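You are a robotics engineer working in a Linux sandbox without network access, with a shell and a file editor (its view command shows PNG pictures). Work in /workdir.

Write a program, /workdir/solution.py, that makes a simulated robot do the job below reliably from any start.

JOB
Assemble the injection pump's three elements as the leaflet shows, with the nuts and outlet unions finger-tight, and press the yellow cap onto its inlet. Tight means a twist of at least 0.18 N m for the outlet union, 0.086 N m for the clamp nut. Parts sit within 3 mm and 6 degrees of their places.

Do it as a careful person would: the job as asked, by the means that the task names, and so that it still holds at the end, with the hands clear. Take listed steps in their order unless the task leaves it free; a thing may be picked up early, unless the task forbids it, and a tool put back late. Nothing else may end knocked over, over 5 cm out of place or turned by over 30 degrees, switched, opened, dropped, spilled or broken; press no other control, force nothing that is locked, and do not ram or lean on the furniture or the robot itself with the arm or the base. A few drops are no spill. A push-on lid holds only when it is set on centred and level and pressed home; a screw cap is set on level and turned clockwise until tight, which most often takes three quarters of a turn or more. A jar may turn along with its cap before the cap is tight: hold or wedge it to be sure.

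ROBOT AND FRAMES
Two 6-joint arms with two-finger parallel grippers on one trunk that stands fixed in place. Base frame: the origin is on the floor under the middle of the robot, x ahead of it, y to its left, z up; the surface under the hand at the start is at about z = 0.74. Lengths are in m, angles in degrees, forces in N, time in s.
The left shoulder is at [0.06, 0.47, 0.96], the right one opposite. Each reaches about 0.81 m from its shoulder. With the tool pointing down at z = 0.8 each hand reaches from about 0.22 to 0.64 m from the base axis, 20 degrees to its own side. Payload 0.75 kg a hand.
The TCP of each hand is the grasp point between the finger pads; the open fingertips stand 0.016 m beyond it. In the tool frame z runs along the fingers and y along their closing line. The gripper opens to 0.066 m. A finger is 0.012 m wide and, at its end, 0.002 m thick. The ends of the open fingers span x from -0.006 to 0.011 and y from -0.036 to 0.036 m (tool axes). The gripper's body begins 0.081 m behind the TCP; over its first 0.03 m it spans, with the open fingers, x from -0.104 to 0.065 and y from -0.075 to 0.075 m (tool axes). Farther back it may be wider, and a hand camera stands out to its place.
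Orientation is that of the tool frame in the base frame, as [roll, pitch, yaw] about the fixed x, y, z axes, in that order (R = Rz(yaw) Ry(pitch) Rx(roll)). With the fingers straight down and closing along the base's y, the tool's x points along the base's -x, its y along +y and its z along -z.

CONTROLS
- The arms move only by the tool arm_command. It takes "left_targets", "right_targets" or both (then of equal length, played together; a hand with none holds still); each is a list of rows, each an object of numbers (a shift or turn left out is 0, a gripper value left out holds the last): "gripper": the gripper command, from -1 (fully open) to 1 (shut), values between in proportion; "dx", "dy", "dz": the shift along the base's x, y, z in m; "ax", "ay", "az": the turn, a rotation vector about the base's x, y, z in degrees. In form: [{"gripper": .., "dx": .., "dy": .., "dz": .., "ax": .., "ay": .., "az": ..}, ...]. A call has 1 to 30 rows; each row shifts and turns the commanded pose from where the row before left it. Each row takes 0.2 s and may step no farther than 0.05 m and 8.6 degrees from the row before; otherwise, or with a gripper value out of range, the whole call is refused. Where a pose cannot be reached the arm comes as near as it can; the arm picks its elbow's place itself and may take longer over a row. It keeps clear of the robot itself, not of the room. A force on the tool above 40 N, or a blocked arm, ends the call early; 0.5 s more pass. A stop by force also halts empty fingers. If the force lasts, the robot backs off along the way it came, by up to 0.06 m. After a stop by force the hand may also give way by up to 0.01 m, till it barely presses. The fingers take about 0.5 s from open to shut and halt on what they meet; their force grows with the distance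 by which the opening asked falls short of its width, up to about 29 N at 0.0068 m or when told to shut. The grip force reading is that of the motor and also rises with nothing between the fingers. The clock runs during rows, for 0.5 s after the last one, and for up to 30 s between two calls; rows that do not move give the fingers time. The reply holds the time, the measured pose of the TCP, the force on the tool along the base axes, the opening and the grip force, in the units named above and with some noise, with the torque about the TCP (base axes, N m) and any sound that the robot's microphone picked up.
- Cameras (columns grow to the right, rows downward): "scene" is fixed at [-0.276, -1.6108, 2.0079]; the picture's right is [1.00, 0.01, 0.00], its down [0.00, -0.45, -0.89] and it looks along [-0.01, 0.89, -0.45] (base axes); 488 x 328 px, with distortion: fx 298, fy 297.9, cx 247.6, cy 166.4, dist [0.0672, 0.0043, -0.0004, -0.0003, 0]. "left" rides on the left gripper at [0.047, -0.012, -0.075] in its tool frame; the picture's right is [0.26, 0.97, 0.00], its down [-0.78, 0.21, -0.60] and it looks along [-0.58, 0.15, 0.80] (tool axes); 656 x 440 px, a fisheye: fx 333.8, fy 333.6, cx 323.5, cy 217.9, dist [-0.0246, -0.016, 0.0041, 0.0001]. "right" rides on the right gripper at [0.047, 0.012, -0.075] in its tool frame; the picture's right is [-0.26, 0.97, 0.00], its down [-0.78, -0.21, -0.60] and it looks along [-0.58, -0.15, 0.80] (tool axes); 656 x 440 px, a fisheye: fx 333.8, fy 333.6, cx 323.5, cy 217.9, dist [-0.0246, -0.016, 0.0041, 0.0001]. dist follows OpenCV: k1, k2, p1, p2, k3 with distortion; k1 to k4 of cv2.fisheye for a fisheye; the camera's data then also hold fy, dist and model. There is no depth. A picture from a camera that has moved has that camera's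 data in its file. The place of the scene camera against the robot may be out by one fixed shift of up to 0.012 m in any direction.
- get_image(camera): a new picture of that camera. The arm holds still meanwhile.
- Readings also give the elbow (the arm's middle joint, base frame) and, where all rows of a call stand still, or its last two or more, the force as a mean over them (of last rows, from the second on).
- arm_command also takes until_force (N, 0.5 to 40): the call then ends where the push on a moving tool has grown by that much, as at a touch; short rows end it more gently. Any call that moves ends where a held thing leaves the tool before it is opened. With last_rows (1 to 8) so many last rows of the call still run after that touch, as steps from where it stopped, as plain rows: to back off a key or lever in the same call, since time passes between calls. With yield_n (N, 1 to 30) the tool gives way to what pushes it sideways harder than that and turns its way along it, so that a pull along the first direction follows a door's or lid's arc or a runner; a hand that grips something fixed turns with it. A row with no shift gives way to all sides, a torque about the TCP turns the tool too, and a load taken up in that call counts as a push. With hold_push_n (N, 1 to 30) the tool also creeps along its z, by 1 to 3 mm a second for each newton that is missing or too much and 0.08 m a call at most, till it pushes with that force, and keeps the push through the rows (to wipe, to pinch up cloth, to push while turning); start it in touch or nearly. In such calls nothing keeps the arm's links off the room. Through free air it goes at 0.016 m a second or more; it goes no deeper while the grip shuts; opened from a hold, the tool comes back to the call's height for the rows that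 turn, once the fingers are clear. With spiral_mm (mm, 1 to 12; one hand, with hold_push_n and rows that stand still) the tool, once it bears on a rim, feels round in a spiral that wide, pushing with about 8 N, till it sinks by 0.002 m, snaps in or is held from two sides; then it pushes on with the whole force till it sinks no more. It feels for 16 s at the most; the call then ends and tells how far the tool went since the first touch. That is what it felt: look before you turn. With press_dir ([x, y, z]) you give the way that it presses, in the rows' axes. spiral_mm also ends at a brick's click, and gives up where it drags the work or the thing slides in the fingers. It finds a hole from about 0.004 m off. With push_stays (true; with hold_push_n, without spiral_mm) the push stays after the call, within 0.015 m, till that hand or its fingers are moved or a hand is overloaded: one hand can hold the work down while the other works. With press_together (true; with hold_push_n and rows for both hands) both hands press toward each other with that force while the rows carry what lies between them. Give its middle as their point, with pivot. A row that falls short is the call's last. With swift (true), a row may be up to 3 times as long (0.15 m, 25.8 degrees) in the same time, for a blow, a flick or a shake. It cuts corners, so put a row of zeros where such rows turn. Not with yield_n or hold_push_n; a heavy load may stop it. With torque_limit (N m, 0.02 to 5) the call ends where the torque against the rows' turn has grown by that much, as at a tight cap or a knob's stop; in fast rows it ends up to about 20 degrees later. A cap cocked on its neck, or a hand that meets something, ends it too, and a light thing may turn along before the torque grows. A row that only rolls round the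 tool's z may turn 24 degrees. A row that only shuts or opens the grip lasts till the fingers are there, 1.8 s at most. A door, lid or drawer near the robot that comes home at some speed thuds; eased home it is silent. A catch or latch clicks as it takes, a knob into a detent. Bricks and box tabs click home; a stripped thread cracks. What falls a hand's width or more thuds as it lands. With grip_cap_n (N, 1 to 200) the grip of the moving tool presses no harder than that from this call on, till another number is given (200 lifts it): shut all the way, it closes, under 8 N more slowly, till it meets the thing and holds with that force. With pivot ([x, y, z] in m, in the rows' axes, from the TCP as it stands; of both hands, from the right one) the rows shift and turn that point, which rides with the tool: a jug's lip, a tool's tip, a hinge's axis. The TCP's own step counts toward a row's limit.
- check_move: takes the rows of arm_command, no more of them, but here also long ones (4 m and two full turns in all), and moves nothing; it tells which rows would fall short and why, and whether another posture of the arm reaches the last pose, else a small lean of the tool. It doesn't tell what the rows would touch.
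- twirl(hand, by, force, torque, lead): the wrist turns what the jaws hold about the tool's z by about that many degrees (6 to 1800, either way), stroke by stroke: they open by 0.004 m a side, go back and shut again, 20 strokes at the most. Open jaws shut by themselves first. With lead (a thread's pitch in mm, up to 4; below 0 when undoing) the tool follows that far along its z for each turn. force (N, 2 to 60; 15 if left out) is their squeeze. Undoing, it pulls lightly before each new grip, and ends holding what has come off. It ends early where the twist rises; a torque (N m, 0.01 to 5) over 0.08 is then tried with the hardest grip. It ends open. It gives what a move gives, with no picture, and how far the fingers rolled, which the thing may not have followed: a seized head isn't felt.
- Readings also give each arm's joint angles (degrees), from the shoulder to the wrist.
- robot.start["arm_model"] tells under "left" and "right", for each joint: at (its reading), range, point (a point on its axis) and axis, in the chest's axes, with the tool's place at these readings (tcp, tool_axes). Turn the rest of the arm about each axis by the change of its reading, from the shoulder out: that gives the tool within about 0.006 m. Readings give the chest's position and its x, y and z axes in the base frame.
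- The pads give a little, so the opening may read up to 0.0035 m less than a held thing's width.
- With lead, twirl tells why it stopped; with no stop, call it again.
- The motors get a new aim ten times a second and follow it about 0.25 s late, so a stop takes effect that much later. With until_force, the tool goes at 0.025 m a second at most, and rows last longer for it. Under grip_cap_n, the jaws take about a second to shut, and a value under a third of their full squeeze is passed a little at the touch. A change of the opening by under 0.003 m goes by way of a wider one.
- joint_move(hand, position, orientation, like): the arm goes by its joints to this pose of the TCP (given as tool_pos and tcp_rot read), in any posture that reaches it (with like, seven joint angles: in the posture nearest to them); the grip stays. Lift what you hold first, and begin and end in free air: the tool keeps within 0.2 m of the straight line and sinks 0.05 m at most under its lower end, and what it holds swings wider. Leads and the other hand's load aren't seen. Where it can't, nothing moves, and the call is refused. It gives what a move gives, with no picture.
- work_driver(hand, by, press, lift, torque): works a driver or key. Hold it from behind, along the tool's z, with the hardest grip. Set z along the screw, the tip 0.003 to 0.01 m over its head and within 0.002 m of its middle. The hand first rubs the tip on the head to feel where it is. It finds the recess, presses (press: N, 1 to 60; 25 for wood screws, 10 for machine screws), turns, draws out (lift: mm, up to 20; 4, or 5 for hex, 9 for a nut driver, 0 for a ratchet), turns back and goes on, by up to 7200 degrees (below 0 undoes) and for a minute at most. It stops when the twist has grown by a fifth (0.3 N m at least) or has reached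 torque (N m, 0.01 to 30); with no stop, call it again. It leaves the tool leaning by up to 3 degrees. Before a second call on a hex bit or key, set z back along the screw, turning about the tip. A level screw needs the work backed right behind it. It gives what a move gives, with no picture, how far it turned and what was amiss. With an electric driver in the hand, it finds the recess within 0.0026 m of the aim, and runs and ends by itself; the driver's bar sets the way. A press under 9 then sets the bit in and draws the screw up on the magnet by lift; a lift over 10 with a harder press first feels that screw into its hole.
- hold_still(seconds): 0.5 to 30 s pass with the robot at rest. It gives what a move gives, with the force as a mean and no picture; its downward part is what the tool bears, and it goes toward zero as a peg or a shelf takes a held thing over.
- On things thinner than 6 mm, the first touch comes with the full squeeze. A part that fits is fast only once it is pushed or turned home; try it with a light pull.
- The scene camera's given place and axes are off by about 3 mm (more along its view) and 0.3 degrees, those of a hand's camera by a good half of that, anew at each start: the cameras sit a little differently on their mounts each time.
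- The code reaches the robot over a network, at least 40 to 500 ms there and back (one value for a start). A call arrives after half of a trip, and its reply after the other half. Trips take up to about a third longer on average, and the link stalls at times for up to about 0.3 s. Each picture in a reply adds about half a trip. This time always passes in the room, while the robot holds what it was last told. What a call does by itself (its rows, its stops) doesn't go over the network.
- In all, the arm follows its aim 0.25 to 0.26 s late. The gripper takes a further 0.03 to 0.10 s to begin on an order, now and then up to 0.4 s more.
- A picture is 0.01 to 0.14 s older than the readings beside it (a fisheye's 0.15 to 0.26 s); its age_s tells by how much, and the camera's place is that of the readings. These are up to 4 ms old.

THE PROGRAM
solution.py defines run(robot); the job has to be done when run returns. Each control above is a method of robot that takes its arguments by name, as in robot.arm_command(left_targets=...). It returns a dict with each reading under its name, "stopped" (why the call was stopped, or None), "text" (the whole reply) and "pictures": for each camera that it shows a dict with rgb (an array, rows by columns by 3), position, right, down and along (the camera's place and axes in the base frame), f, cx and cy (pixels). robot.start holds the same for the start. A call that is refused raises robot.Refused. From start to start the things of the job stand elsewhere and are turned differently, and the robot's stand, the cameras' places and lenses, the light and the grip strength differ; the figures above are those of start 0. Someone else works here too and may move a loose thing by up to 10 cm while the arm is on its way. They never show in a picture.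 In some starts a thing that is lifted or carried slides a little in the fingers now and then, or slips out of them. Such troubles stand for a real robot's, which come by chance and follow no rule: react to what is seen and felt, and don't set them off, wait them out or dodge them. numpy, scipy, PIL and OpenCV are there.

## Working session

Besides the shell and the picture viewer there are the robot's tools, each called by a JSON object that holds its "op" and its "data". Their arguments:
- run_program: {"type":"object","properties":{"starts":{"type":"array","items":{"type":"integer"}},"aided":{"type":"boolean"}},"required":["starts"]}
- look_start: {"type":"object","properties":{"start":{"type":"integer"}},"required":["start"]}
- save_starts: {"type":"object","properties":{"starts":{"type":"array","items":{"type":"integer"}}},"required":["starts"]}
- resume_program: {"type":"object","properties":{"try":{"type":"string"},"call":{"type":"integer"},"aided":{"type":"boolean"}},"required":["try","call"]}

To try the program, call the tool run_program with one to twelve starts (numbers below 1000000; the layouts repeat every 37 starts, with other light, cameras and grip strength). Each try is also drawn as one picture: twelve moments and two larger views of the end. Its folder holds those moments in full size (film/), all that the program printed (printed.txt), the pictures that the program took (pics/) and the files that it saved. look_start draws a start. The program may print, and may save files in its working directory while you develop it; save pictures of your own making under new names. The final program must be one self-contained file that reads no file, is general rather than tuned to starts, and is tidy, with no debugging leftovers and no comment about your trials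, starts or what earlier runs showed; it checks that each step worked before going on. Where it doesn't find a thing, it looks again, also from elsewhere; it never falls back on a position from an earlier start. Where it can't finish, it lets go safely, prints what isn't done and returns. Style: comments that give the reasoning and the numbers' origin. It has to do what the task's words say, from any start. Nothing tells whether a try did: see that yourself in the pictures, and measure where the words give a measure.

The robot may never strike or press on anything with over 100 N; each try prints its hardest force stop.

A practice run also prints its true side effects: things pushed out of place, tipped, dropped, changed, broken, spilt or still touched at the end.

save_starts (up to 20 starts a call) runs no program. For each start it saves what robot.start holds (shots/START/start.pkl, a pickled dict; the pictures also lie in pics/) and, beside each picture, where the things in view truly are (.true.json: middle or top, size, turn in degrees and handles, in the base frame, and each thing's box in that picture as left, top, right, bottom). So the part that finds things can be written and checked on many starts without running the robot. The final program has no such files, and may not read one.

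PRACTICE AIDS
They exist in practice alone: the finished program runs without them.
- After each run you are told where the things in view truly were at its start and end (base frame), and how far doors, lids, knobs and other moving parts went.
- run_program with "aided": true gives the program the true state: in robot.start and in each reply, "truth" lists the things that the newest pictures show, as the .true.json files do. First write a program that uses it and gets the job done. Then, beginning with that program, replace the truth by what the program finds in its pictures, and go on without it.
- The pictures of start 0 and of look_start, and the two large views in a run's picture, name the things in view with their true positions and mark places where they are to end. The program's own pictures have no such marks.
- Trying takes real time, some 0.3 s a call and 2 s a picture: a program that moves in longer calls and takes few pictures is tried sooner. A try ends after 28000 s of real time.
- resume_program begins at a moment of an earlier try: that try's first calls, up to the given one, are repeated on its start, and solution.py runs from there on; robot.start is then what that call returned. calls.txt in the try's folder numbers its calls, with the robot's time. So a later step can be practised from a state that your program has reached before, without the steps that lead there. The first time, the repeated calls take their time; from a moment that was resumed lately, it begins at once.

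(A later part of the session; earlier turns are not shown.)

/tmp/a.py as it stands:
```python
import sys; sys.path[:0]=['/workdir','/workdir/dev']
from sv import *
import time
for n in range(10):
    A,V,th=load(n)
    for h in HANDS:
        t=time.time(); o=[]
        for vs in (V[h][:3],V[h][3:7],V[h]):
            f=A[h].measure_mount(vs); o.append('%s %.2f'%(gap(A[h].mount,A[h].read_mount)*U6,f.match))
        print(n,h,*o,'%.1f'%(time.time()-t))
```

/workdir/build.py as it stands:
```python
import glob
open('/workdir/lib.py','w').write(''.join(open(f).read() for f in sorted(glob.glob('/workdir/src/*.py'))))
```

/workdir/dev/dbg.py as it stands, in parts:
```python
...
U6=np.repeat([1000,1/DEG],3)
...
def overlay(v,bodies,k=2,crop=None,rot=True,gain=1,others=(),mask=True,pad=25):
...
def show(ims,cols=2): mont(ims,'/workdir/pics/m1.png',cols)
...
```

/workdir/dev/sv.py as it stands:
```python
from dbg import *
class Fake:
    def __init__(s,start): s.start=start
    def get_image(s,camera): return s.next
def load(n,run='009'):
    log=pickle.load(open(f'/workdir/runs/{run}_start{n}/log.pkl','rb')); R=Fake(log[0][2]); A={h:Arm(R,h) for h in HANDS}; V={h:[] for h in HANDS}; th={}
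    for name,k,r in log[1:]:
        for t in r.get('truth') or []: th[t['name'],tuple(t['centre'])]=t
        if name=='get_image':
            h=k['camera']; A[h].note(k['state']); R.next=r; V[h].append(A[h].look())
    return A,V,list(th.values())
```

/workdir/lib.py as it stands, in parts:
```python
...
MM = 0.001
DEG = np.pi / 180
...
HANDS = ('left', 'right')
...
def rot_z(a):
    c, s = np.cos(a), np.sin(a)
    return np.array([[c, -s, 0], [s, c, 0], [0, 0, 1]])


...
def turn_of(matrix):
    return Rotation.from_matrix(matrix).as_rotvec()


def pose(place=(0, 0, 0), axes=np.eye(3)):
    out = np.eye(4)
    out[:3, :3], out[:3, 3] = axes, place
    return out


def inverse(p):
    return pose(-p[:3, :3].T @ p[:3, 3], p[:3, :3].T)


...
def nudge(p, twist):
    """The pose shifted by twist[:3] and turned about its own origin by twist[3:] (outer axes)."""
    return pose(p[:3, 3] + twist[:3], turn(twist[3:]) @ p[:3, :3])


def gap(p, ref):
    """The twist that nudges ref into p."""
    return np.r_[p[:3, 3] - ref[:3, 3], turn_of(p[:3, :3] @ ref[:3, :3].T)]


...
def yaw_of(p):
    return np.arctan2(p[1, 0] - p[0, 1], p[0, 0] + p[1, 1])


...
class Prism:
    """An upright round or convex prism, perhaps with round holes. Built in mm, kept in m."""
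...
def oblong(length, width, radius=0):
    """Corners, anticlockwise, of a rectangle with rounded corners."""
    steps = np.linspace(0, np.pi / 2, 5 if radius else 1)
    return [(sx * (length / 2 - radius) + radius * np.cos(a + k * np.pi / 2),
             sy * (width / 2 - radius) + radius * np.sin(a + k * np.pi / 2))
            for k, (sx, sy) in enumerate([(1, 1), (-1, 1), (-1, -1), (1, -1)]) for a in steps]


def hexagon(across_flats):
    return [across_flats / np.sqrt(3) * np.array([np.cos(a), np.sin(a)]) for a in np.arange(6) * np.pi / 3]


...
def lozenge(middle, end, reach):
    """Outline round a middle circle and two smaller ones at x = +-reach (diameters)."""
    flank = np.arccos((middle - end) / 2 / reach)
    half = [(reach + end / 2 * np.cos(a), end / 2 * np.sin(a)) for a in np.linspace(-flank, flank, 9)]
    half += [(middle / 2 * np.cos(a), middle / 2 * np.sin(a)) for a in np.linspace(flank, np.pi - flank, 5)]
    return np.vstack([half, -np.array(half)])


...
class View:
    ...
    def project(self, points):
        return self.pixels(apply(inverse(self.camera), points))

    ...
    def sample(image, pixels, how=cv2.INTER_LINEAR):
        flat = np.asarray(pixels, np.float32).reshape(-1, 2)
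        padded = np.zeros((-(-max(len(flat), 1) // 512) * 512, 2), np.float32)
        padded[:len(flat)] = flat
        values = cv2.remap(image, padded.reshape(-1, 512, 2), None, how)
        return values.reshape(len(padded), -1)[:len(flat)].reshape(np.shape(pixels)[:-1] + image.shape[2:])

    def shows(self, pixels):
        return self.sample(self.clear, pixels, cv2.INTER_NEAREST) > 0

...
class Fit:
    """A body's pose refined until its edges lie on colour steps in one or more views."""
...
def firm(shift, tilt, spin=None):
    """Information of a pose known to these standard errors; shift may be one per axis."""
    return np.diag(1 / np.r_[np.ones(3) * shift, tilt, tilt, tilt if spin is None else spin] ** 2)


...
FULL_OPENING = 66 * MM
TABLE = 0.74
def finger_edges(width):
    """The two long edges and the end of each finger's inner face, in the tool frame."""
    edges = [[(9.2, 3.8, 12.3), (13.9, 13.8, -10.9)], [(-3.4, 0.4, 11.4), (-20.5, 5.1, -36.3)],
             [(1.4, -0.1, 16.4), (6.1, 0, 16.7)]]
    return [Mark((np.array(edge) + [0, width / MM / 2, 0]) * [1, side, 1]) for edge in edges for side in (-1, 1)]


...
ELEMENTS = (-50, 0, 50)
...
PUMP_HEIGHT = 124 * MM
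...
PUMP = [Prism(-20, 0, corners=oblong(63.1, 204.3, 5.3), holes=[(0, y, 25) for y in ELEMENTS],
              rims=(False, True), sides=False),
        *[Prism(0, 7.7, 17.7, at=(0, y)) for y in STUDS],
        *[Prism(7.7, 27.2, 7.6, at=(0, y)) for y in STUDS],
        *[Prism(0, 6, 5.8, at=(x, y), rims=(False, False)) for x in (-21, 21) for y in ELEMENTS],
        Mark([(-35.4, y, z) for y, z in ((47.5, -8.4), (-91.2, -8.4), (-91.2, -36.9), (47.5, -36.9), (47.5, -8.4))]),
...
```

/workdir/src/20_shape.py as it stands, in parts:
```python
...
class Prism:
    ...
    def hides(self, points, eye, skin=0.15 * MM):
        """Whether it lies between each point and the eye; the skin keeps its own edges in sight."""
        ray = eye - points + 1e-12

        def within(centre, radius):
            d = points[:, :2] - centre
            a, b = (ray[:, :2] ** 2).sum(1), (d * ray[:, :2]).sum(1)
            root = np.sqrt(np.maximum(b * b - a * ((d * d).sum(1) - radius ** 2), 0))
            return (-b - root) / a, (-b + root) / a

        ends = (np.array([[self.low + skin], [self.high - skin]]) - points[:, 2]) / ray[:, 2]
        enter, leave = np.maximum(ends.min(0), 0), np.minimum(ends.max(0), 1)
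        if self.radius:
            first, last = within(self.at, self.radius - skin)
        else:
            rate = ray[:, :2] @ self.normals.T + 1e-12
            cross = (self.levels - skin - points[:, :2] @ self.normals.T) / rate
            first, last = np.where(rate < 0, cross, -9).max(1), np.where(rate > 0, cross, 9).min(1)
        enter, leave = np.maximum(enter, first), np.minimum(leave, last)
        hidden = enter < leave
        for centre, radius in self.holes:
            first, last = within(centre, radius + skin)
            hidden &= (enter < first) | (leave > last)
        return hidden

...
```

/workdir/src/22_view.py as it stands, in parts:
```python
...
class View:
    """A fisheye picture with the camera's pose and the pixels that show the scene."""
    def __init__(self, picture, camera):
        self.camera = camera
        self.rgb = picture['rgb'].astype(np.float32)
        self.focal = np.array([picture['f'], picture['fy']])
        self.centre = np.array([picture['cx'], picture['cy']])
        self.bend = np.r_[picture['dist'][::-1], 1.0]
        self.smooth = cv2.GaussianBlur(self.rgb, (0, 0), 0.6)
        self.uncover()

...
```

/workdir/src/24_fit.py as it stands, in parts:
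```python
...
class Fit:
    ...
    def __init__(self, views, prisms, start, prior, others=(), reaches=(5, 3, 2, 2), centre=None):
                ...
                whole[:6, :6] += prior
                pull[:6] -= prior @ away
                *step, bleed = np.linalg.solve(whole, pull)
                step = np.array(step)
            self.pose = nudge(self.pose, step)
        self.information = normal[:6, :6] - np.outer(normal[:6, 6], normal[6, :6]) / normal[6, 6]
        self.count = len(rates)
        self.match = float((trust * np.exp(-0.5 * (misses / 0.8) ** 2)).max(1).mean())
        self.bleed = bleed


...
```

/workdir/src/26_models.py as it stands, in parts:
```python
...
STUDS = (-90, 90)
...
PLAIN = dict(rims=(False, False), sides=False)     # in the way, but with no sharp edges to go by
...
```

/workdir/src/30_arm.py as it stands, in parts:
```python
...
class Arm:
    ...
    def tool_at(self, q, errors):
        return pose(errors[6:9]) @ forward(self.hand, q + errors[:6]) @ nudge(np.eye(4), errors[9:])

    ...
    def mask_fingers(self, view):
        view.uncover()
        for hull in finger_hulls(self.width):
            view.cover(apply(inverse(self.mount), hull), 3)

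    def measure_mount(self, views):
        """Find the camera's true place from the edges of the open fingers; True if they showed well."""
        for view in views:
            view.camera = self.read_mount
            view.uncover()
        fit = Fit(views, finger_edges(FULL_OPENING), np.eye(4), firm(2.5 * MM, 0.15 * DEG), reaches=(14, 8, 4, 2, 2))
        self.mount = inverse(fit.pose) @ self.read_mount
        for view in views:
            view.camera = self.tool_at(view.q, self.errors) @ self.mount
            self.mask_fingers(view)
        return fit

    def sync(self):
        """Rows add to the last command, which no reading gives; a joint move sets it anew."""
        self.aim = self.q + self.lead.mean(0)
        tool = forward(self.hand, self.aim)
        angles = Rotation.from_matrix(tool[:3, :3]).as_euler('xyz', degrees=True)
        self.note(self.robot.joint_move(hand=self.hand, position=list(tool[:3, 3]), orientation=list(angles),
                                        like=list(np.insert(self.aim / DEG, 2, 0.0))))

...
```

```bash
cd /workdir; python3 - <<'E'
s=open('src/30_arm.py').read()
a=s.index('    def measure_mount'); b=s.index('    def sync')
s=s[:a]+'''    def measure_mount(self, views):
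        """Find the camera's true place from the open fingers, which stay sharp in a blend of pictures."""
        blend = View(dict(views[0].picture, rgb=np.mean([view.rgb for view in views], 0)), self.read_mount)
        fits = [Fit([blend], finger_edges(FULL_OPENING), pose(shift), firm(2.5 * MM, 0.15 * DEG), centre=np.eye(4))
                for shift in itertools.product((-2.4 * MM, 0, 2.4 * MM), repeat=3)]
        best = max(fits, key=lambda fit: fit.match)
        self.mount = inverse(best.pose) @ self.read_mount
        for view in views:
            view.camera = self.tool_at(view.q, self.errors) @ self.mount
            self.mask_fingers(view)
        return best

'''+s[b:]
open('src/30_arm.py','w').write(s)
s=open('src/22_view.py').read()
s=s.replace("        self.camera = camera\n","        self.picture, self.camera = picture, camera\n")
open('src/22_view.py','w').write(s)
E
python3 build.py; python3 /tmp/a.py
```

```text
0 left [ 3.47 -1.86 -1.76 -0.04  0.04 -0.09] 0.92 [ 3.47 -1.74 -1.79 -0.01  0.06 -0.05] 0.95 [ 3.48 -1.79 -1.72 -0.02  0.04 -0.08] 0.95 1.9
0 right [ 2.03  2.26  0.58 -0.03  0.03 -0.02] 0.96 [ 2.05  2.25  0.56 -0.03  0.03 -0.04] 0.96 [ 2.04  2.27  0.59 -0.03  0.03 -0.03] 0.96 1.9
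1 left [-0.53  1.58  0.8  -0.09 -0.02  0.01] 0.95 [-0.53  1.59  0.8  -0.09 -0.01  0.02] 0.97 [-0.54  1.59  0.8  -0.09 -0.01  0.02] 0.96 1.9
1 right [-1.29  0.59  2.58  0.02 -0.04 -0.04] 0.96 [-1.31  0.57  2.56 -0.   -0.03 -0.04] 0.96 [-1.31  0.6   2.57  0.01 -0.03 -0.03] 0.96 2.1
2 left [ 1.66  1.77  0.4  -0.07 -0.06 -0.02] 0.95 [ 1.66  1.78  0.41 -0.08 -0.06 -0.01] 0.96 [ 1.67  1.78  0.41 -0.08 -0.07 -0.01] 0.96 2.0
2 right [-0.99  0.42 -1.   -0.   -0.01 -0.  ] 0.95 [-0.99  0.4  -0.97 -0.   -0.01 -0.01] 0.96 [-0.99  0.42 -0.96 -0.01 -0.01 -0.  ] 0.96 1.9
3 left [-1.72 -1.6   0.47  0.01 -0.   -0.08] 0.93 [-1.7  -1.57  0.48  0.01 -0.01 -0.06] 0.95 [-1.7  -1.58  0.47  0.   -0.01 -0.06] 0.95 2.3
3 right [ 2.21  0.69 -1.73  0.02 -0.   -0.08] 0.95 [ 2.21  0.66 -1.75  0.    0.   -0.08] 0.94 [ 2.21  0.66 -1.73  0.    0.   -0.08] 0.95 1.9
4 left [-1.31  0.82 -0.47 -0.    0.06 -0.23] 0.94 [-1.31  0.9  -0.44  0.02  0.06 -0.21] 0.96 [-1.31  0.86 -0.45  0.01  0.06 -0.23] 0.96 2.1
4 right [ 0.6  -0.61  0.9  -0.05  0.03  0.12] 0.96 [ 0.62 -0.62  0.88 -0.05  0.03  0.11] 0.95 [ 0.61 -0.62  0.95 -0.05  0.02  0.12] 0.97 2.0
5 left [ 2.52 -0.11 -2.43  0.01  0.06 -0.14] 0.92 [ 2.5  -0.03 -2.45  0.04  0.08 -0.13] 0.94 [ 2.49 -0.05 -2.44  0.04  0.08 -0.13] 0.94 2.0
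5 right [-2.58 -2.18  2.13  0.05  0.02  0.01] 0.96 [-2.57 -2.18  2.1   0.05  0.01  0.01] 0.95 [-2.59 -2.18  2.12  0.05  0.02  0.01] 0.96 1.8
6 left [ 0.23  0.87 -1.92  0.02  0.04 -0.07] 0.94 [ 0.24  0.89 -1.92  0.02  0.03 -0.06] 0.95 [ 0.25  0.89 -1.91  0.03  0.02 -0.05] 0.95 1.9
6 right [ 1.33  0.13 -1.38  0.06  0.08 -0.03] 0.94 [ 1.4   0.11 -1.48  0.07  0.05 -0.05] 0.92 [ 1.36  0.14 -1.39  0.07  0.06 -0.03] 0.94 1.9
7 left [-0.34  2.14  2.12  0.03  0.06 -0.1 ] 0.94 [-0.32  2.15  2.15  0.03  0.06 -0.09] 0.96 [-0.34  2.15  2.15  0.04  0.06 -0.1 ] 0.96 2.0
7 right [-2.55  1.26  2.06 -0.04  0.05  0.02] 0.96 [-2.53  1.24  2.02 -0.04  0.05  0.  ] 0.96 [-2.54  1.26  2.07 -0.04  0.05  0.02] 0.97 1.9
8 left [-1.12  1.09 -1.5   0.02  0.02 -0.02] 0.93 [-1.13  1.09 -1.47  0.    0.02 -0.02] 0.96 [-1.1   1.07 -1.47 -0.    0.   -0.02] 0.95 2.0
8 right [-1.19 -0.88  0.96  0.02 -0.07  0.09] 0.95 [-1.19 -0.92  1.06  0.02 -0.07  0.07] 0.95 [-1.18 -0.86  1.07  0.03 -0.08  0.1 ] 0.95 2.1
9 left [-0.15 -1.59 -0.98 -0.21  0.05  0.13] 0.94 [-0.15 -1.58 -0.89 -0.22  0.04  0.14] 0.95 [-0.13 -1.58 -0.9  -0.21  0.04  0.14] 0.95 2.2
9 right [-1.05  0.16  1.01  0.01  0.01  0.1 ] 0.95 [-1.04  0.09  1.03 -0.02  0.01  0.08] 0.95 [-1.05  0.13  1.04 -0.02  0.01  0.1 ] 0.96 2.0
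```

```bash
cd /workdir; cat > src/40_calib.py <<'E'
# ---------------------------------------------------------------- finding the pump, and calibrating on it

def spot_pump(view):
    """The pump in a picture from a camera that is only roughly calibrated, or None.

    On a map of the level of its top face, the bores are three dark discs in a bright row."""
    cell, level = 2 * MM, TABLE + PUMP_HEIGHT
    offsets = np.arange(-150, 151) * cell
    grid = np.stack(np.broadcast_arrays(view.camera[0, 3] + offsets[:, None], view.camera[1, 3] + offsets, level), -1)
    pixels = view.project(grid)
    grey, shown = view.sample(view.smooth, pixels).mean(-1), view.shows(pixels).astype(np.float32)
    radius = np.hypot(*np.mgrid[-10:11, -10:11]) * cell

    def mean(low, high):
        kernel = np.float32((radius >= low) & (radius < high))
        return cv2.filter2D(grey * shown, -1, kernel) / (cv2.filter2D(shown, -1, kernel) + 0.05 * kernel.sum())

    darkness = (mean(15 * MM, 20 * MM) - mean(0, 10 * MM)) * shown
    guesses = []
    for yaw, scale in itertools.product(np.arange(0, 180, 4) * DEG, (0.92, 1.0, 1.08)):
        step = rot_z(yaw)[:2, 1] * ELEMENTS[2] * MM * scale / cell
        row = np.minimum.reduce([cv2.warpAffine(darkness, np.c_[np.eye(2), k * step[::-1]], darkness.shape)
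                                 for k in (-1, 0, 1)])
        spot = np.unravel_index(row.argmax(), row.shape)
        # A row that looks longer than it is lies nearer to the camera.
        guesses.append((row[spot], view.camera[:3, 3] + (grid[spot] - view.camera[:3, 3]) / scale, yaw))
    fits = [Fit([view], PUMP, pose(place, rot_z(yaw + half)), firm(10 * MM, 4 * DEG), reaches=(10, 7, 5, 3, 2, 2))
            for _, place, yaw in sorted(guesses, key=lambda guess: -guess[0])[:3] for half in (0, np.pi)]
    best = max(fits, key=lambda fit: fit.match)
    return best if best.sure(0.55, 150) else None


class Calibration:
    """Both arms' errors and the pump's pose, solved together from all sightings of the pump."""

    # Standard errors of an arm: the task gives 2 to 6 degrees at the tool, most of it in the wrist.
    ARM = np.r_[[0.7 * DEG] * 3, [2.5 * DEG] * 3, [1.5 * MM] * 3, [0.7 * MM] * 3, [0.1 * DEG] * 3]
    # The pump stands level on the table, anywhere and turned any way.
    STAND = np.array([1, 1, 3 * MM, 0.05 * DEG, 0.05 * DEG, 1])

    def __init__(self, arms):
        self.arms, self.sightings, self.pump = list(arms), [], None

    def add(self, arm, view, fit):
        seen = inverse(view.camera) @ fit.pose
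        if self.pump is None:
            self.pump = pose([*fit.pose[:2, 3], TABLE + PUMP_HEIGHT], rot_z(yaw_of(fit.pose)))
        # The camera's pose is off by some 0.2 mm and 0.04 degrees that the errors do not explain.
        lever = np.eye(6)
        lever[:3, 3:] = np.cross(np.eye(3), fit.pose[:3, 3] - view.camera[:3, 3]).T
        spread = 2 * np.linalg.inv(fit.information + np.eye(6)) + lever @ np.linalg.inv(firm(0.2 * MM, 0.04 * DEG)) @ lever.T
        self.sightings.append([arm, view.q, seen, np.linalg.cholesky(np.linalg.inv(spread)).T, None])

    def solve(self, afresh=False):
        """Gauss-Newton steps that give less weight to sightings far from the rest."""
        spreads = np.r_[self.ARM, self.ARM, self.STAND]
        for _ in range(5):
            level = pose([*self.pump[:2, 3], TABLE + PUMP_HEIGHT], rot_z(yaw_of(self.pump)))
            rows = [np.diag(1 / spreads)]
            misses = [np.r_[self.arms[0].errors, self.arms[1].errors, gap(self.pump, level)] / spreads]
            for sighting in self.sightings:
                arm, q, seen, whiten, slope = sighting
                here = arm.tool_at(q, arm.errors) @ arm.mount @ seen
                if afresh or slope is None:
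                    slope = sighting[4] = np.array([gap(arm.tool_at(q, arm.errors + d) @ arm.mount @ seen, here)
                                                    for d in np.eye(15) * 1e-5]).T / 1e-5
                miss = whiten @ gap(here, self.pump)
                weight = (1 + miss @ miss / 12) ** -0.5
                row = np.zeros((6, 36))
                row[:, 15 * self.arms.index(arm):][:, :15], row[:, 30:] = slope, -np.eye(6)
                rows.append(weight * whiten @ row)
                misses.append(weight * miss)
            step = -np.linalg.lstsq(np.vstack(rows), np.concatenate(misses), rcond=None)[0]
            for arm, part in zip(self.arms, (step[:15], step[15:30])):
                arm.errors = arm.errors + part
            self.pump = nudge(self.pump, step[30:])
        self.misses = misses


E
python3 - <<'E'
s=open('/workdir/src/24_fit.py').read()
s=s.replace('''        self.bleed = bleed
''','''
    def sure(self, match, count):
        return self.match >= match and self.count >= count
''')
open('/workdir/src/24_fit.py','w').write(s)
E
python3 build.py
cat > /tmp/a.py <<'E'
import sys; sys.path[:0]=['/workdir','/workdir/dev']
from sv import *
import time,lib
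lib.Fit.sure=lambda s,a,b:True
for n in eval(sys.argv[1]):
    A,V,th=load(n); C=Calibration(A.values()); t=time.time(); F={}
    for h in HANDS:
        A[h].measure_mount(V[h][:7]); o=[]
        for i,v in enumerate(V[h]):
            f=spot_pump(v); ok=np.linalg.norm(f.pose[:3,3]-[.565,.03,.864])<0.05 and abs(yaw_of(f.pose))<0.3
            o.append('%s%.2f/%d'%(' *'[int(ok)],f.match,f.count))
            if f.match>0.55 and f.count>150: C.add(A[h],v,f)
        print(n,h[0],*o)
    C.solve(True); print('   ',C.pump[:3,3]*1000,yaw_of(C.pump)/DEG,np.array([np.linalg.norm(m) for m in C.misses]).round(1),'%.1f'%(time.time()-t))
E
python3 /tmp/a.py "range(0,5)" > /tmp/o1 & python3 /tmp/a.py "range(5,10)" > /tmp/o2; wait; cat /tmp/o1 /tmp/o2
```

```text
0 l  0.44/291  0.25/474  0.13/409  0.21/566  0.19/515  0.10/530  0.26/507 *0.68/782 *0.75/946 *0.77/910 *0.78/832
0 r *0.73/439  0.19/693  0.12/296  0.17/1016  0.11/797  0.19/380  0.23/465  0.22/628  0.31/627  0.77/591 *0.80/912
    [572.32  39.15 864.88] 0.5418819133530405 [3.2 1.4 1.1 1.7 1.2 2.2 3.5 1.1] 24.3
1 l *0.71/449  0.19/606  0.13/343  0.17/527  0.19/635  0.21/891  0.17/537 *0.66/696 *0.72/885 *0.73/837 *0.79/894
1 r  0.44/387  0.35/263  0.14/319  0.10/313  0.13/309  0.30/585  0.29/520  0.76/550 *0.76/1035 *0.71/856 *0.80/881
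    [566.71  24.67 864.35] -0.549249166917333 [2.8 1.9 1.6 1.6 1.3 2.  3.5 1.  1.2 0.8] 25.9
2 l  0.47/272  0.25/617  0.14/357  0.19/504  0.16/667  0.23/636  0.25/517 *0.74/716 *0.59/875 *0.83/827 *0.82/961
2 r *0.73/467  0.31/274  0.12/284  0.12/342  0.12/287  0.31/361  0.39/310  0.16/633  0.35/791 *0.75/843 *0.77/953
    [571.25  32.72 864.06] -0.08051908322982416 [4.3 2.2 3.3 0.9 0.9 1.7 0.8 1. ] 29.1
3 l  0.26/564  0.17/422  0.13/365  0.16/516  0.15/498  0.15/652  0.18/421 *0.67/764 *0.73/955  0.73/660 *0.76/866
3 r  0.40/384  0.17/341  0.08/361  0.08/354  0.08/330  0.22/556  0.27/310  0.21/456 *0.35/1049 *0.72/901 *0.76/966
    [561.43  29.36 863.05] 0.00695807619737368 [4.2 1.7 2.2 3.5 1.7 1.3 1.1] 26.7
4 l  0.37/401  0.26/485  0.15/364  0.14/553  0.18/961  0.15/634  0.22/424  0.33/347  0.23/732 *0.79/839 *0.79/896
4 r  0.38/307  0.12/603  0.15/284  0.13/252  0.20/374  0.20/404  0.28/479 *0.80/800 *0.78/1008 *0.83/874 *0.79/963
    [565.55  25.96 862.59] -0.6327326403988984 [3.1 0.7 0.4 3.2 1.5 1.5 1.2] 26.0
5 l *0.78/416  0.18/415  0.11/395  0.15/309  0.16/936  0.14/640  0.17/478 *0.68/720  0.78/690 *0.76/873 *0.79/935
5 r  0.41/343  0.21/504  0.12/303  0.20/850  0.30/406  0.12/341  0.24/447  0.75/535 *0.74/1030 *0.71/850 *0.80/937
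    [567.45  25.85 863.98] -0.46136645970783485 [2.7 1.2 1.3 3.5 1.1 1.4 3.5 0.4 0.8 0.8] 24.1
6 l *0.68/415  0.25/567  0.13/384  0.13/502  0.22/512  0.18/647  0.17/438  0.67/568  0.70/714 *0.68/919 *0.74/903
6 r *0.63/427  0.25/656  0.11/318  0.11/369  0.23/219  0.26/364  0.20/688  0.80/454 *0.73/928 *0.67/851 *0.75/937
    [564.29  35.87 864.17] 0.45746998754207874 [3.  0.8 3.5 3.5 1.3 0.9 1.5 3.5 1.4 0.8 1.4] 24.6
7 l *0.73/458  0.29/585  0.20/320  0.20/584  0.18/539  0.25/636  0.24/364 *0.69/722 *0.81/879 *0.75/890 *0.78/978
7 r  0.30/419  0.25/478  0.11/321  0.10/360  0.12/287  0.33/220  0.17/187  0.80/501 *0.76/1009 *0.67/868 *0.73/916
    [565.69  29.01 864.74] 0.11108969339872601 [3.7 1.4 2.4 2.9 1.  1.3 3.5 0.9 0.7 1.2] 28.5
8 l *0.67/451  0.24/528  0.10/410  0.13/485  0.16/549  0.16/632  0.19/555 *0.58/707  0.24/639 *0.69/887 *0.74/962
8 r  0.34/306  0.31/319  0.15/559  0.16/379  0.19/375  0.26/417  0.26/779  0.76/494 *0.61/964 *0.67/870 *0.74/945
    [565.18  27.95 865.42] -0.3549363438641417 [3.5 2.2 1.2 1.2 1.3 3.5 3.2 1.8 1.1] 26.8
9 l  0.26/417  0.16/476  0.14/406  0.16/583  0.26/534  0.50/168  0.19/427 *0.75/761 *0.79/953 *0.77/887 *0.80/885
9 r  0.34/399  0.25/342  0.08/356  0.09/324  0.09/303  0.28/636  0.25/536  0.73/537 *0.71/1051 *0.70/875 *0.77/829
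    [569.26  27.92 862.59] -0.3876871131717453 [5.2 2.7 1.2 2.1 1.3 3.5 3.  2.1 1.4] 25.6
```

```bash
cd /workdir; cat > /tmp/b.py <<'E'
import sys; sys.path[:0]=['/workdir','/workdir/dev']
from sv import *
import time,lib
lib.Fit.sure=lambda s,a,b:True
A,V,th=load(0); ims=[]
for h in HANDS: A[h].measure_mount(V[h][:4])
for h,i in (('left',0),('right',7),('right',8),('right',9),('right',0),('left',7)):
    v=V[h][i]; f=spot_pump(v); print(f.pose[:3,3],turn_of(f.pose[:3,:3])/DEG,f.match); ims.append(overlay(v,[(PUMP,f.pose)],1))
show(ims,3)
E
python3 /tmp/b.py
```

```text
[0.65 0.13 0.84] [   1.19   -2.83 -168.04] 0.4431477616082198
[0.55 0.06 0.85] [  2.37   2.87 -57.06] 0.22245872043019416
[ 0.59 -0.    0.86] [  -1.8    -1.95 -105.32] 0.30733937979895526
[0.57 0.02 0.85] [  -1.66   -7.81 -179.46] 0.7721134621447613
[0.57 0.01 0.85] [-5.11  0.85 -0.68] 0.7291359800663912
[0.57 0.03 0.87] [-2.84  2.49  2.29] 0.6817724090306455
```

View /workdir/pics/m1.png

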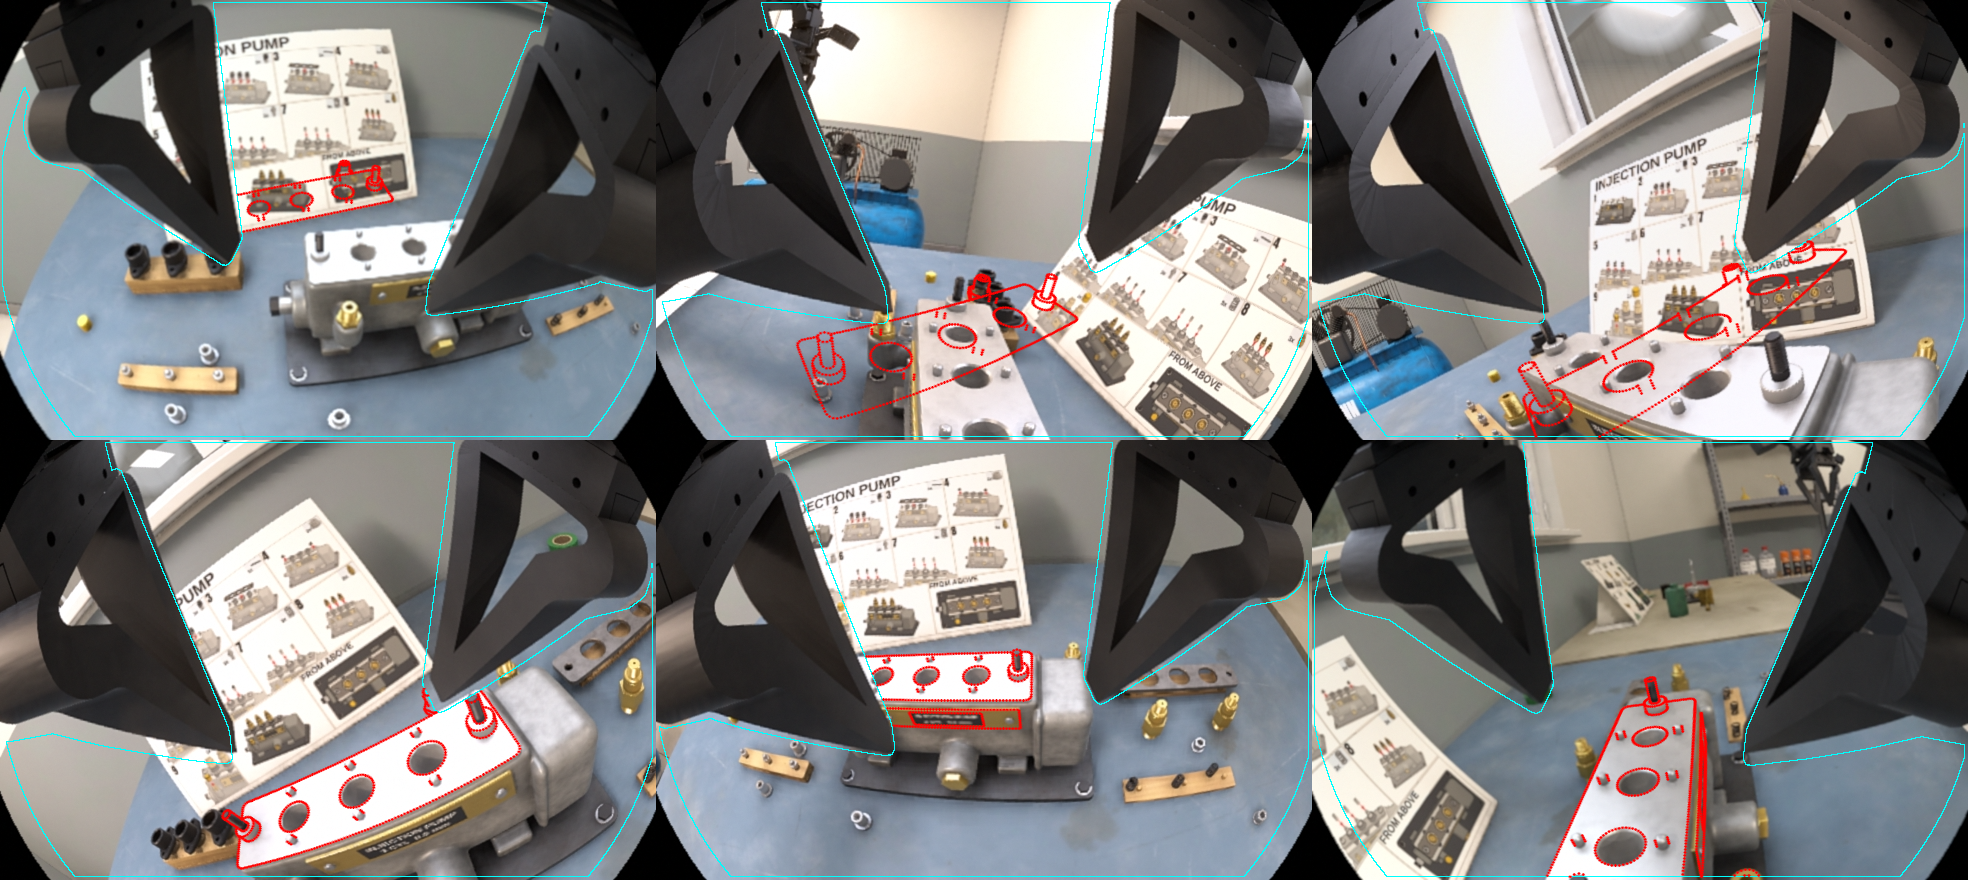

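```bash
cd /workdir; python3 - <<'E'
s=open('src/40_calib.py').read()
s=s.replace('def spot_pump(view):','def spot_pump(view, expected=None):')
a=s.index("    fits = [Fit([view], PUMP"); b=s.index('class Calibration')
s=s[:a]+'''    starts = [pose(place, rot_z(yaw + half)) for _, place, yaw in sorted(guesses, key=lambda guess: -guess[0])[:3]
              for half in (0, np.pi)]
    if expected is not None:
        # Closer than the bores are to each other, so that the row cannot be taken one bore off.
        starts = [start for start in starts if np.linalg.norm(gap(start, expected) / np.repeat([0.04, 0.4], 3)) < 1]
        starts.append(expected)
    fits = [Fit([view], PUMP, start, firm(10 * MM, 4 * DEG), reaches=(12, 8, 5, 3, 2, 2)) for start in starts]
    # The top face is symmetric; the name plate and the inlet add evidence for the right way round.
    best = max(fits, key=lambda fit: (fit.match - 0.35) * fit.count)
    return best if best.sure(0.55, 250) else None


'''+s[b:]
open('src/40_calib.py','w').write(s)

s=open('src/26_models.py').read()
s+='''class Kind:
    """A kind of part: its shape, how it stands and how it is gripped. Given in mm, kept in m."""

    def __init__(self, name, count, shape, rest, grip, width, period=0, holder=(), colour=None):
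        self.name, self.count, self.shape, self.holder, self.colour = name, count, shape, list(holder), colour
        self.rest = rest * MM           # height of its foot above the table
        self.grip = grip * MM           # height above its foot at which the pads hold it
        self.width = width * MM         # and its width there
        self.period = period * DEG      # the turn after which it looks the same; 0 if round
        self.height = max(prism.high for prism in shape)
        self.radius = max(prism.radius or np.linalg.norm(prism.corners, axis=1).max() for prism in shape)


TOP, LOW, BARE = dict(rims=(False, True)), dict(rims=(True, False)), dict(rims=(False, False))
BARREL = Kind('barrel', 3, [Prism(0, 30, 22, **BARE),
                            Prism(30, 38, corners=lozenge(32, 15, 21), holes=[(x, 0, 7.2) for x in (-21, 21)]),
                            Prism(38, 60, 29.5, holes=[(0, 0, 24)], **TOP)],
              rest=6, grip=51, width=30, period=180, holder=[Prism(-6, 24, corners=oblong(50, 70), **PLAIN)])
PLATE = Kind('clamp plate', 1, [Prism(0, 6, corners=oblong(43.5, 203.5, 7.4),
                                      holes=[(0, y, 33.6) for y in ELEMENTS] + [(0, y, 11) for y in STUDS])],
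             rest=16, grip=3, width=44, period=180, holder=[Prism(-16, -1, corners=oblong(30, 150), **PLAIN)])
NUT = Kind('clamp nut', 2, [Prism(0, 1.5, 18.8), Prism(1.5, 10.8, corners=hexagon(13.7), holes=[(0, 0, 8.75)])],
           rest=0, grip=8, width=14, period=60)
SEAT = Kind('valve seat', 3, [Prism(0, 5.4, 21.75), Prism(5.4, 21.6, 14.7, holes=[(0, 0, 9.7)])],
            rest=0, grip=20, width=15)
VALVE = Kind('delivery valve', 3, [Prism(0, 15, 7.1, **BARE), Prism(15, 21.1, 11.6), Prism(21.1, 26.8, 6, **TOP)],
             rest=6, grip=20, width=12, holder=[Prism(-6, 10, corners=oblong(34, 60), **PLAIN)])
SPRING = Kind('delivery spring', 3, [Prism(0, 17, 11.3, holes=[(0, 0, 9.3)])], rest=6, grip=13, width=12)
UNION = Kind('outlet union', 3, [Prism(0, 7.7, 21.5, **LOW), Prism(7.7, 29.7, corners=hexagon(25.9)),
                                 Prism(29.7, 42.3, 21.8), Prism(42.3, 57, 13.7, **BARE),
                                 Prism(57, 58, 11.6, holes=[(0, 0, 2.5)], sides=False, **TOP)],
             rest=0, grip=23, width=26, period=60)
CAP = Kind('dust cap', 1, [Prism(0, 15.3, 19.9)], rest=0, grip=11, width=20)
KINDS = (PLATE, BARREL, UNION, CAP, SEAT, VALVE, NUT, SPRING)


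'''
open('src/26_models.py','w').write(s)
E
python3 build.py
cat > /tmp/a.py <<'E'
import sys; sys.path[:0]=['/workdir','/workdir/dev']
from sv import *
import time,lib
for n in eval(sys.argv[1]):
    A,V,th=load(n); C=Calibration(A.values()); t=time.time(); F={}
    for h in HANDS:
        a=A[h]; a.measure_mount(V[h][:7]); o=[]
        for i in (10,0,7,8,9):
            v=V[h][i]; v.camera=a.tool_at(v.q,a.errors)@a.mount
            f=spot_pump(v,C.pump)
            o.append('-' if f is None else '%.2f/%d'%(f.match,f.count))
            if f: C.add(A[h],v,f); C.solve(True)
        print(n,h[0],*o)
    for h in HANDS:
        for v in V[h]: v.camera=A[h].tool_at(v.q,A[h].errors)@A[h].mount
    print('   ',C.pump[:3,3]*1000,yaw_of(C.pump)/DEG,np.array([np.linalg.norm(m) for m in C.misses]).round(1),'%.1f'%(time.time()-t))
    pickle.dump(([(h,v.picture,v.camera,v.clear) for h in HANDS for v in V[h]],C.pump,th,{h:(A[h].errors,A[h].mount) for h in HANDS}),open(f'/workdir/dev/sv{n}.pkl','wb'))
E
python3 /tmp/a.py "range(0,5)" > /tmp/o1 & python3 /tmp/a.py "range(5,10)" > /tmp/o2; wait; cat /tmp/o1 /tmp/o2
```

```text
0 l 0.78/832 0.76/384 0.68/782 0.75/945 0.77/910
0 r 0.80/912 0.73/439 0.75/653 0.76/831 0.77/823
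    [573.15  40.77 863.92] 0.6085994109461623 [3.6 1.1 1.2 1.4 1.  1.8 3.2 1.8 1.6 1.8 1.1] 12.3
1 l 0.79/894 0.71/449 0.65/694 0.72/885 0.73/837
1 r 0.80/881 0.67/360 0.72/819 0.76/1035 0.71/856
    [566.99  24.59 864.11] -0.5225836617025357 [3.  2.  1.8 1.5 1.5 1.3 0.9 1.9 1.8 1.1 1.2] 12.5
2 l 0.82/961 0.78/409 0.74/716 0.83/865 0.83/828
2 r 0.77/953 0.73/466 0.78/671 0.78/812 0.75/843
    [569.55  33.32 863.28] 0.010690663692159158 [4.9 1.  1.3 1.7 1.3 1.4 1.3 1.8 2.7 1.9 1.2] 12.1
3 l 0.76/866 0.74/393 0.55/728 0.73/955 0.72/901
3 r 0.76/965 0.68/360 0.71/870 0.73/1038 0.72/901
    [560.67  28.4  863.44] -0.17658755827996614 [4.6 2.2 3.2 3.4 1.7 1.8 1.9 1.2 3.  3.2 2.5] 11.4
4 l 0.79/896 - - - 0.79/839
4 r 0.79/963 0.79/390 0.80/800 0.78/1008 0.83/874
    [565.91  26.02 862.69] -0.5683577573246443 [3.2 0.4 0.8 1.4 1.4 3.2 1.5 1.3] 11.2
5 l 0.79/935 0.78/416 0.68/720 0.77/892 0.76/873
5 r 0.80/937 0.70/368 0.71/775 0.74/1030 0.71/850
    [567.27  25.39 863.64] -0.4740739840052483 [2.6 1.6 1.4 1.3 1.4 1.1 1.  1.2 2.3 0.9 0.9] 12.9
6 l 0.74/903 0.68/415 0.64/756 0.70/933 0.68/919
6 r 0.75/937 0.63/430 0.74/729 0.73/928 0.67/851
    [564.26  35.54 863.74] 0.43313980422461845 [3.1 0.8 0.6 1.6 1.6 1.5 1.3 1.5 3.1 1.8 0.9] 13.6
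7 l 0.78/978 0.73/458 0.69/720 0.82/879 0.75/890
7 r 0.73/916 0.60/411 0.74/801 0.76/1009 0.67/868
    [565.44  28.93 864.58] 0.06050574365419485 [3.6 1.2 1.4 2.6 2.8 1.  1.  1.6 1.1 1.4 0.9] 12.0
8 l 0.74/962 0.67/451 0.58/708 0.72/858 0.69/887
8 r 0.74/945 0.59/421 0.74/779 0.74/989 0.67/870
    [566.38  27.05 865.21] -0.3224108699919064 [4.  1.4 2.4 1.7 2.8 1.2 1.5 2.1 2.9 3.  2.2] 12.0
9 l 0.80/885 0.74/367 0.75/761 0.79/953 0.77/887
9 r 0.77/829 0.67/356 0.68/835 0.71/1051 0.70/880
    [567.53  26.45 862.02] -0.39159191942452104 [5.4 1.9 1.4 2.6 1.4 2.3 2.1 1.4 2.6 3.1 1.9] 13.0/workdir/lib.py:215: RuntimeWarning: divide by zero encountered in divide
  cross = (self.levels - skin - points[:, :2] @ self.normals.T) / rate
```

```bash
cd /workdir; sed -i 's/rate = ray\[:, :2\] @ self.normals.T + 1e-12/rate = ray[:, :2] @ self.normals.T + 1e-15/' src/20_shape.py; python3 build.py
cat >> dev/sv.py <<'E'
def loadv(n):
    L,P,th,E=pickle.load(open(f'/workdir/dev/sv{n}.pkl','rb')); V=[]
    for h,p,c,m in L:
        v=View(p,c); v.clear=m; v.hand=h; V.append(v)
    return V,P,th,E
E
cat > /tmp/b.py <<'E'
import sys; sys.path[:0]=['/workdir','/workdir/dev']
from sv import *
V,P,th,E=loadv(4); print(E['left'][0][:6]/DEG)
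ims=[overlay(V[i],[(PUMP,P)],0.8) for i in (10,0,7,8)]
for n,idx in ((3,(0,7,8,20)),(0,(11,))):
  V,P,th,E=loadv(n)
  for i in idx:
    f=Fit([V[i]],PUMP,P,firm(.005,.02)); print(f.match,gap(f.pose,P)*U6)
    ims.append(overlay(V[i],[(PUMP,P),(PUMP,f.pose)],0.8))
show(ims,3)
E
python3 /tmp/b.py
```

```text
[ 0.73  0.09 -0.13 -1.35 -0.86  4.78]
0.7435834327464519 [ 1.46 -2.24  0.4  -0.32 -0.24 -0.7 ]
0.6666895298300857 [-0.25  0.08 -0.3   0.14 -0.05 -0.2 ]
0.7325618608023823 [-0.39  0.14  0.09  0.07  0.24  0.05]
0.7160150259699036 [-0.4  -0.13 -0.47  0.01  0.38  0.17]
0.7281858472351405 [-0.28 -0.26  0.68 -0.13  0.72 -0.18]
```

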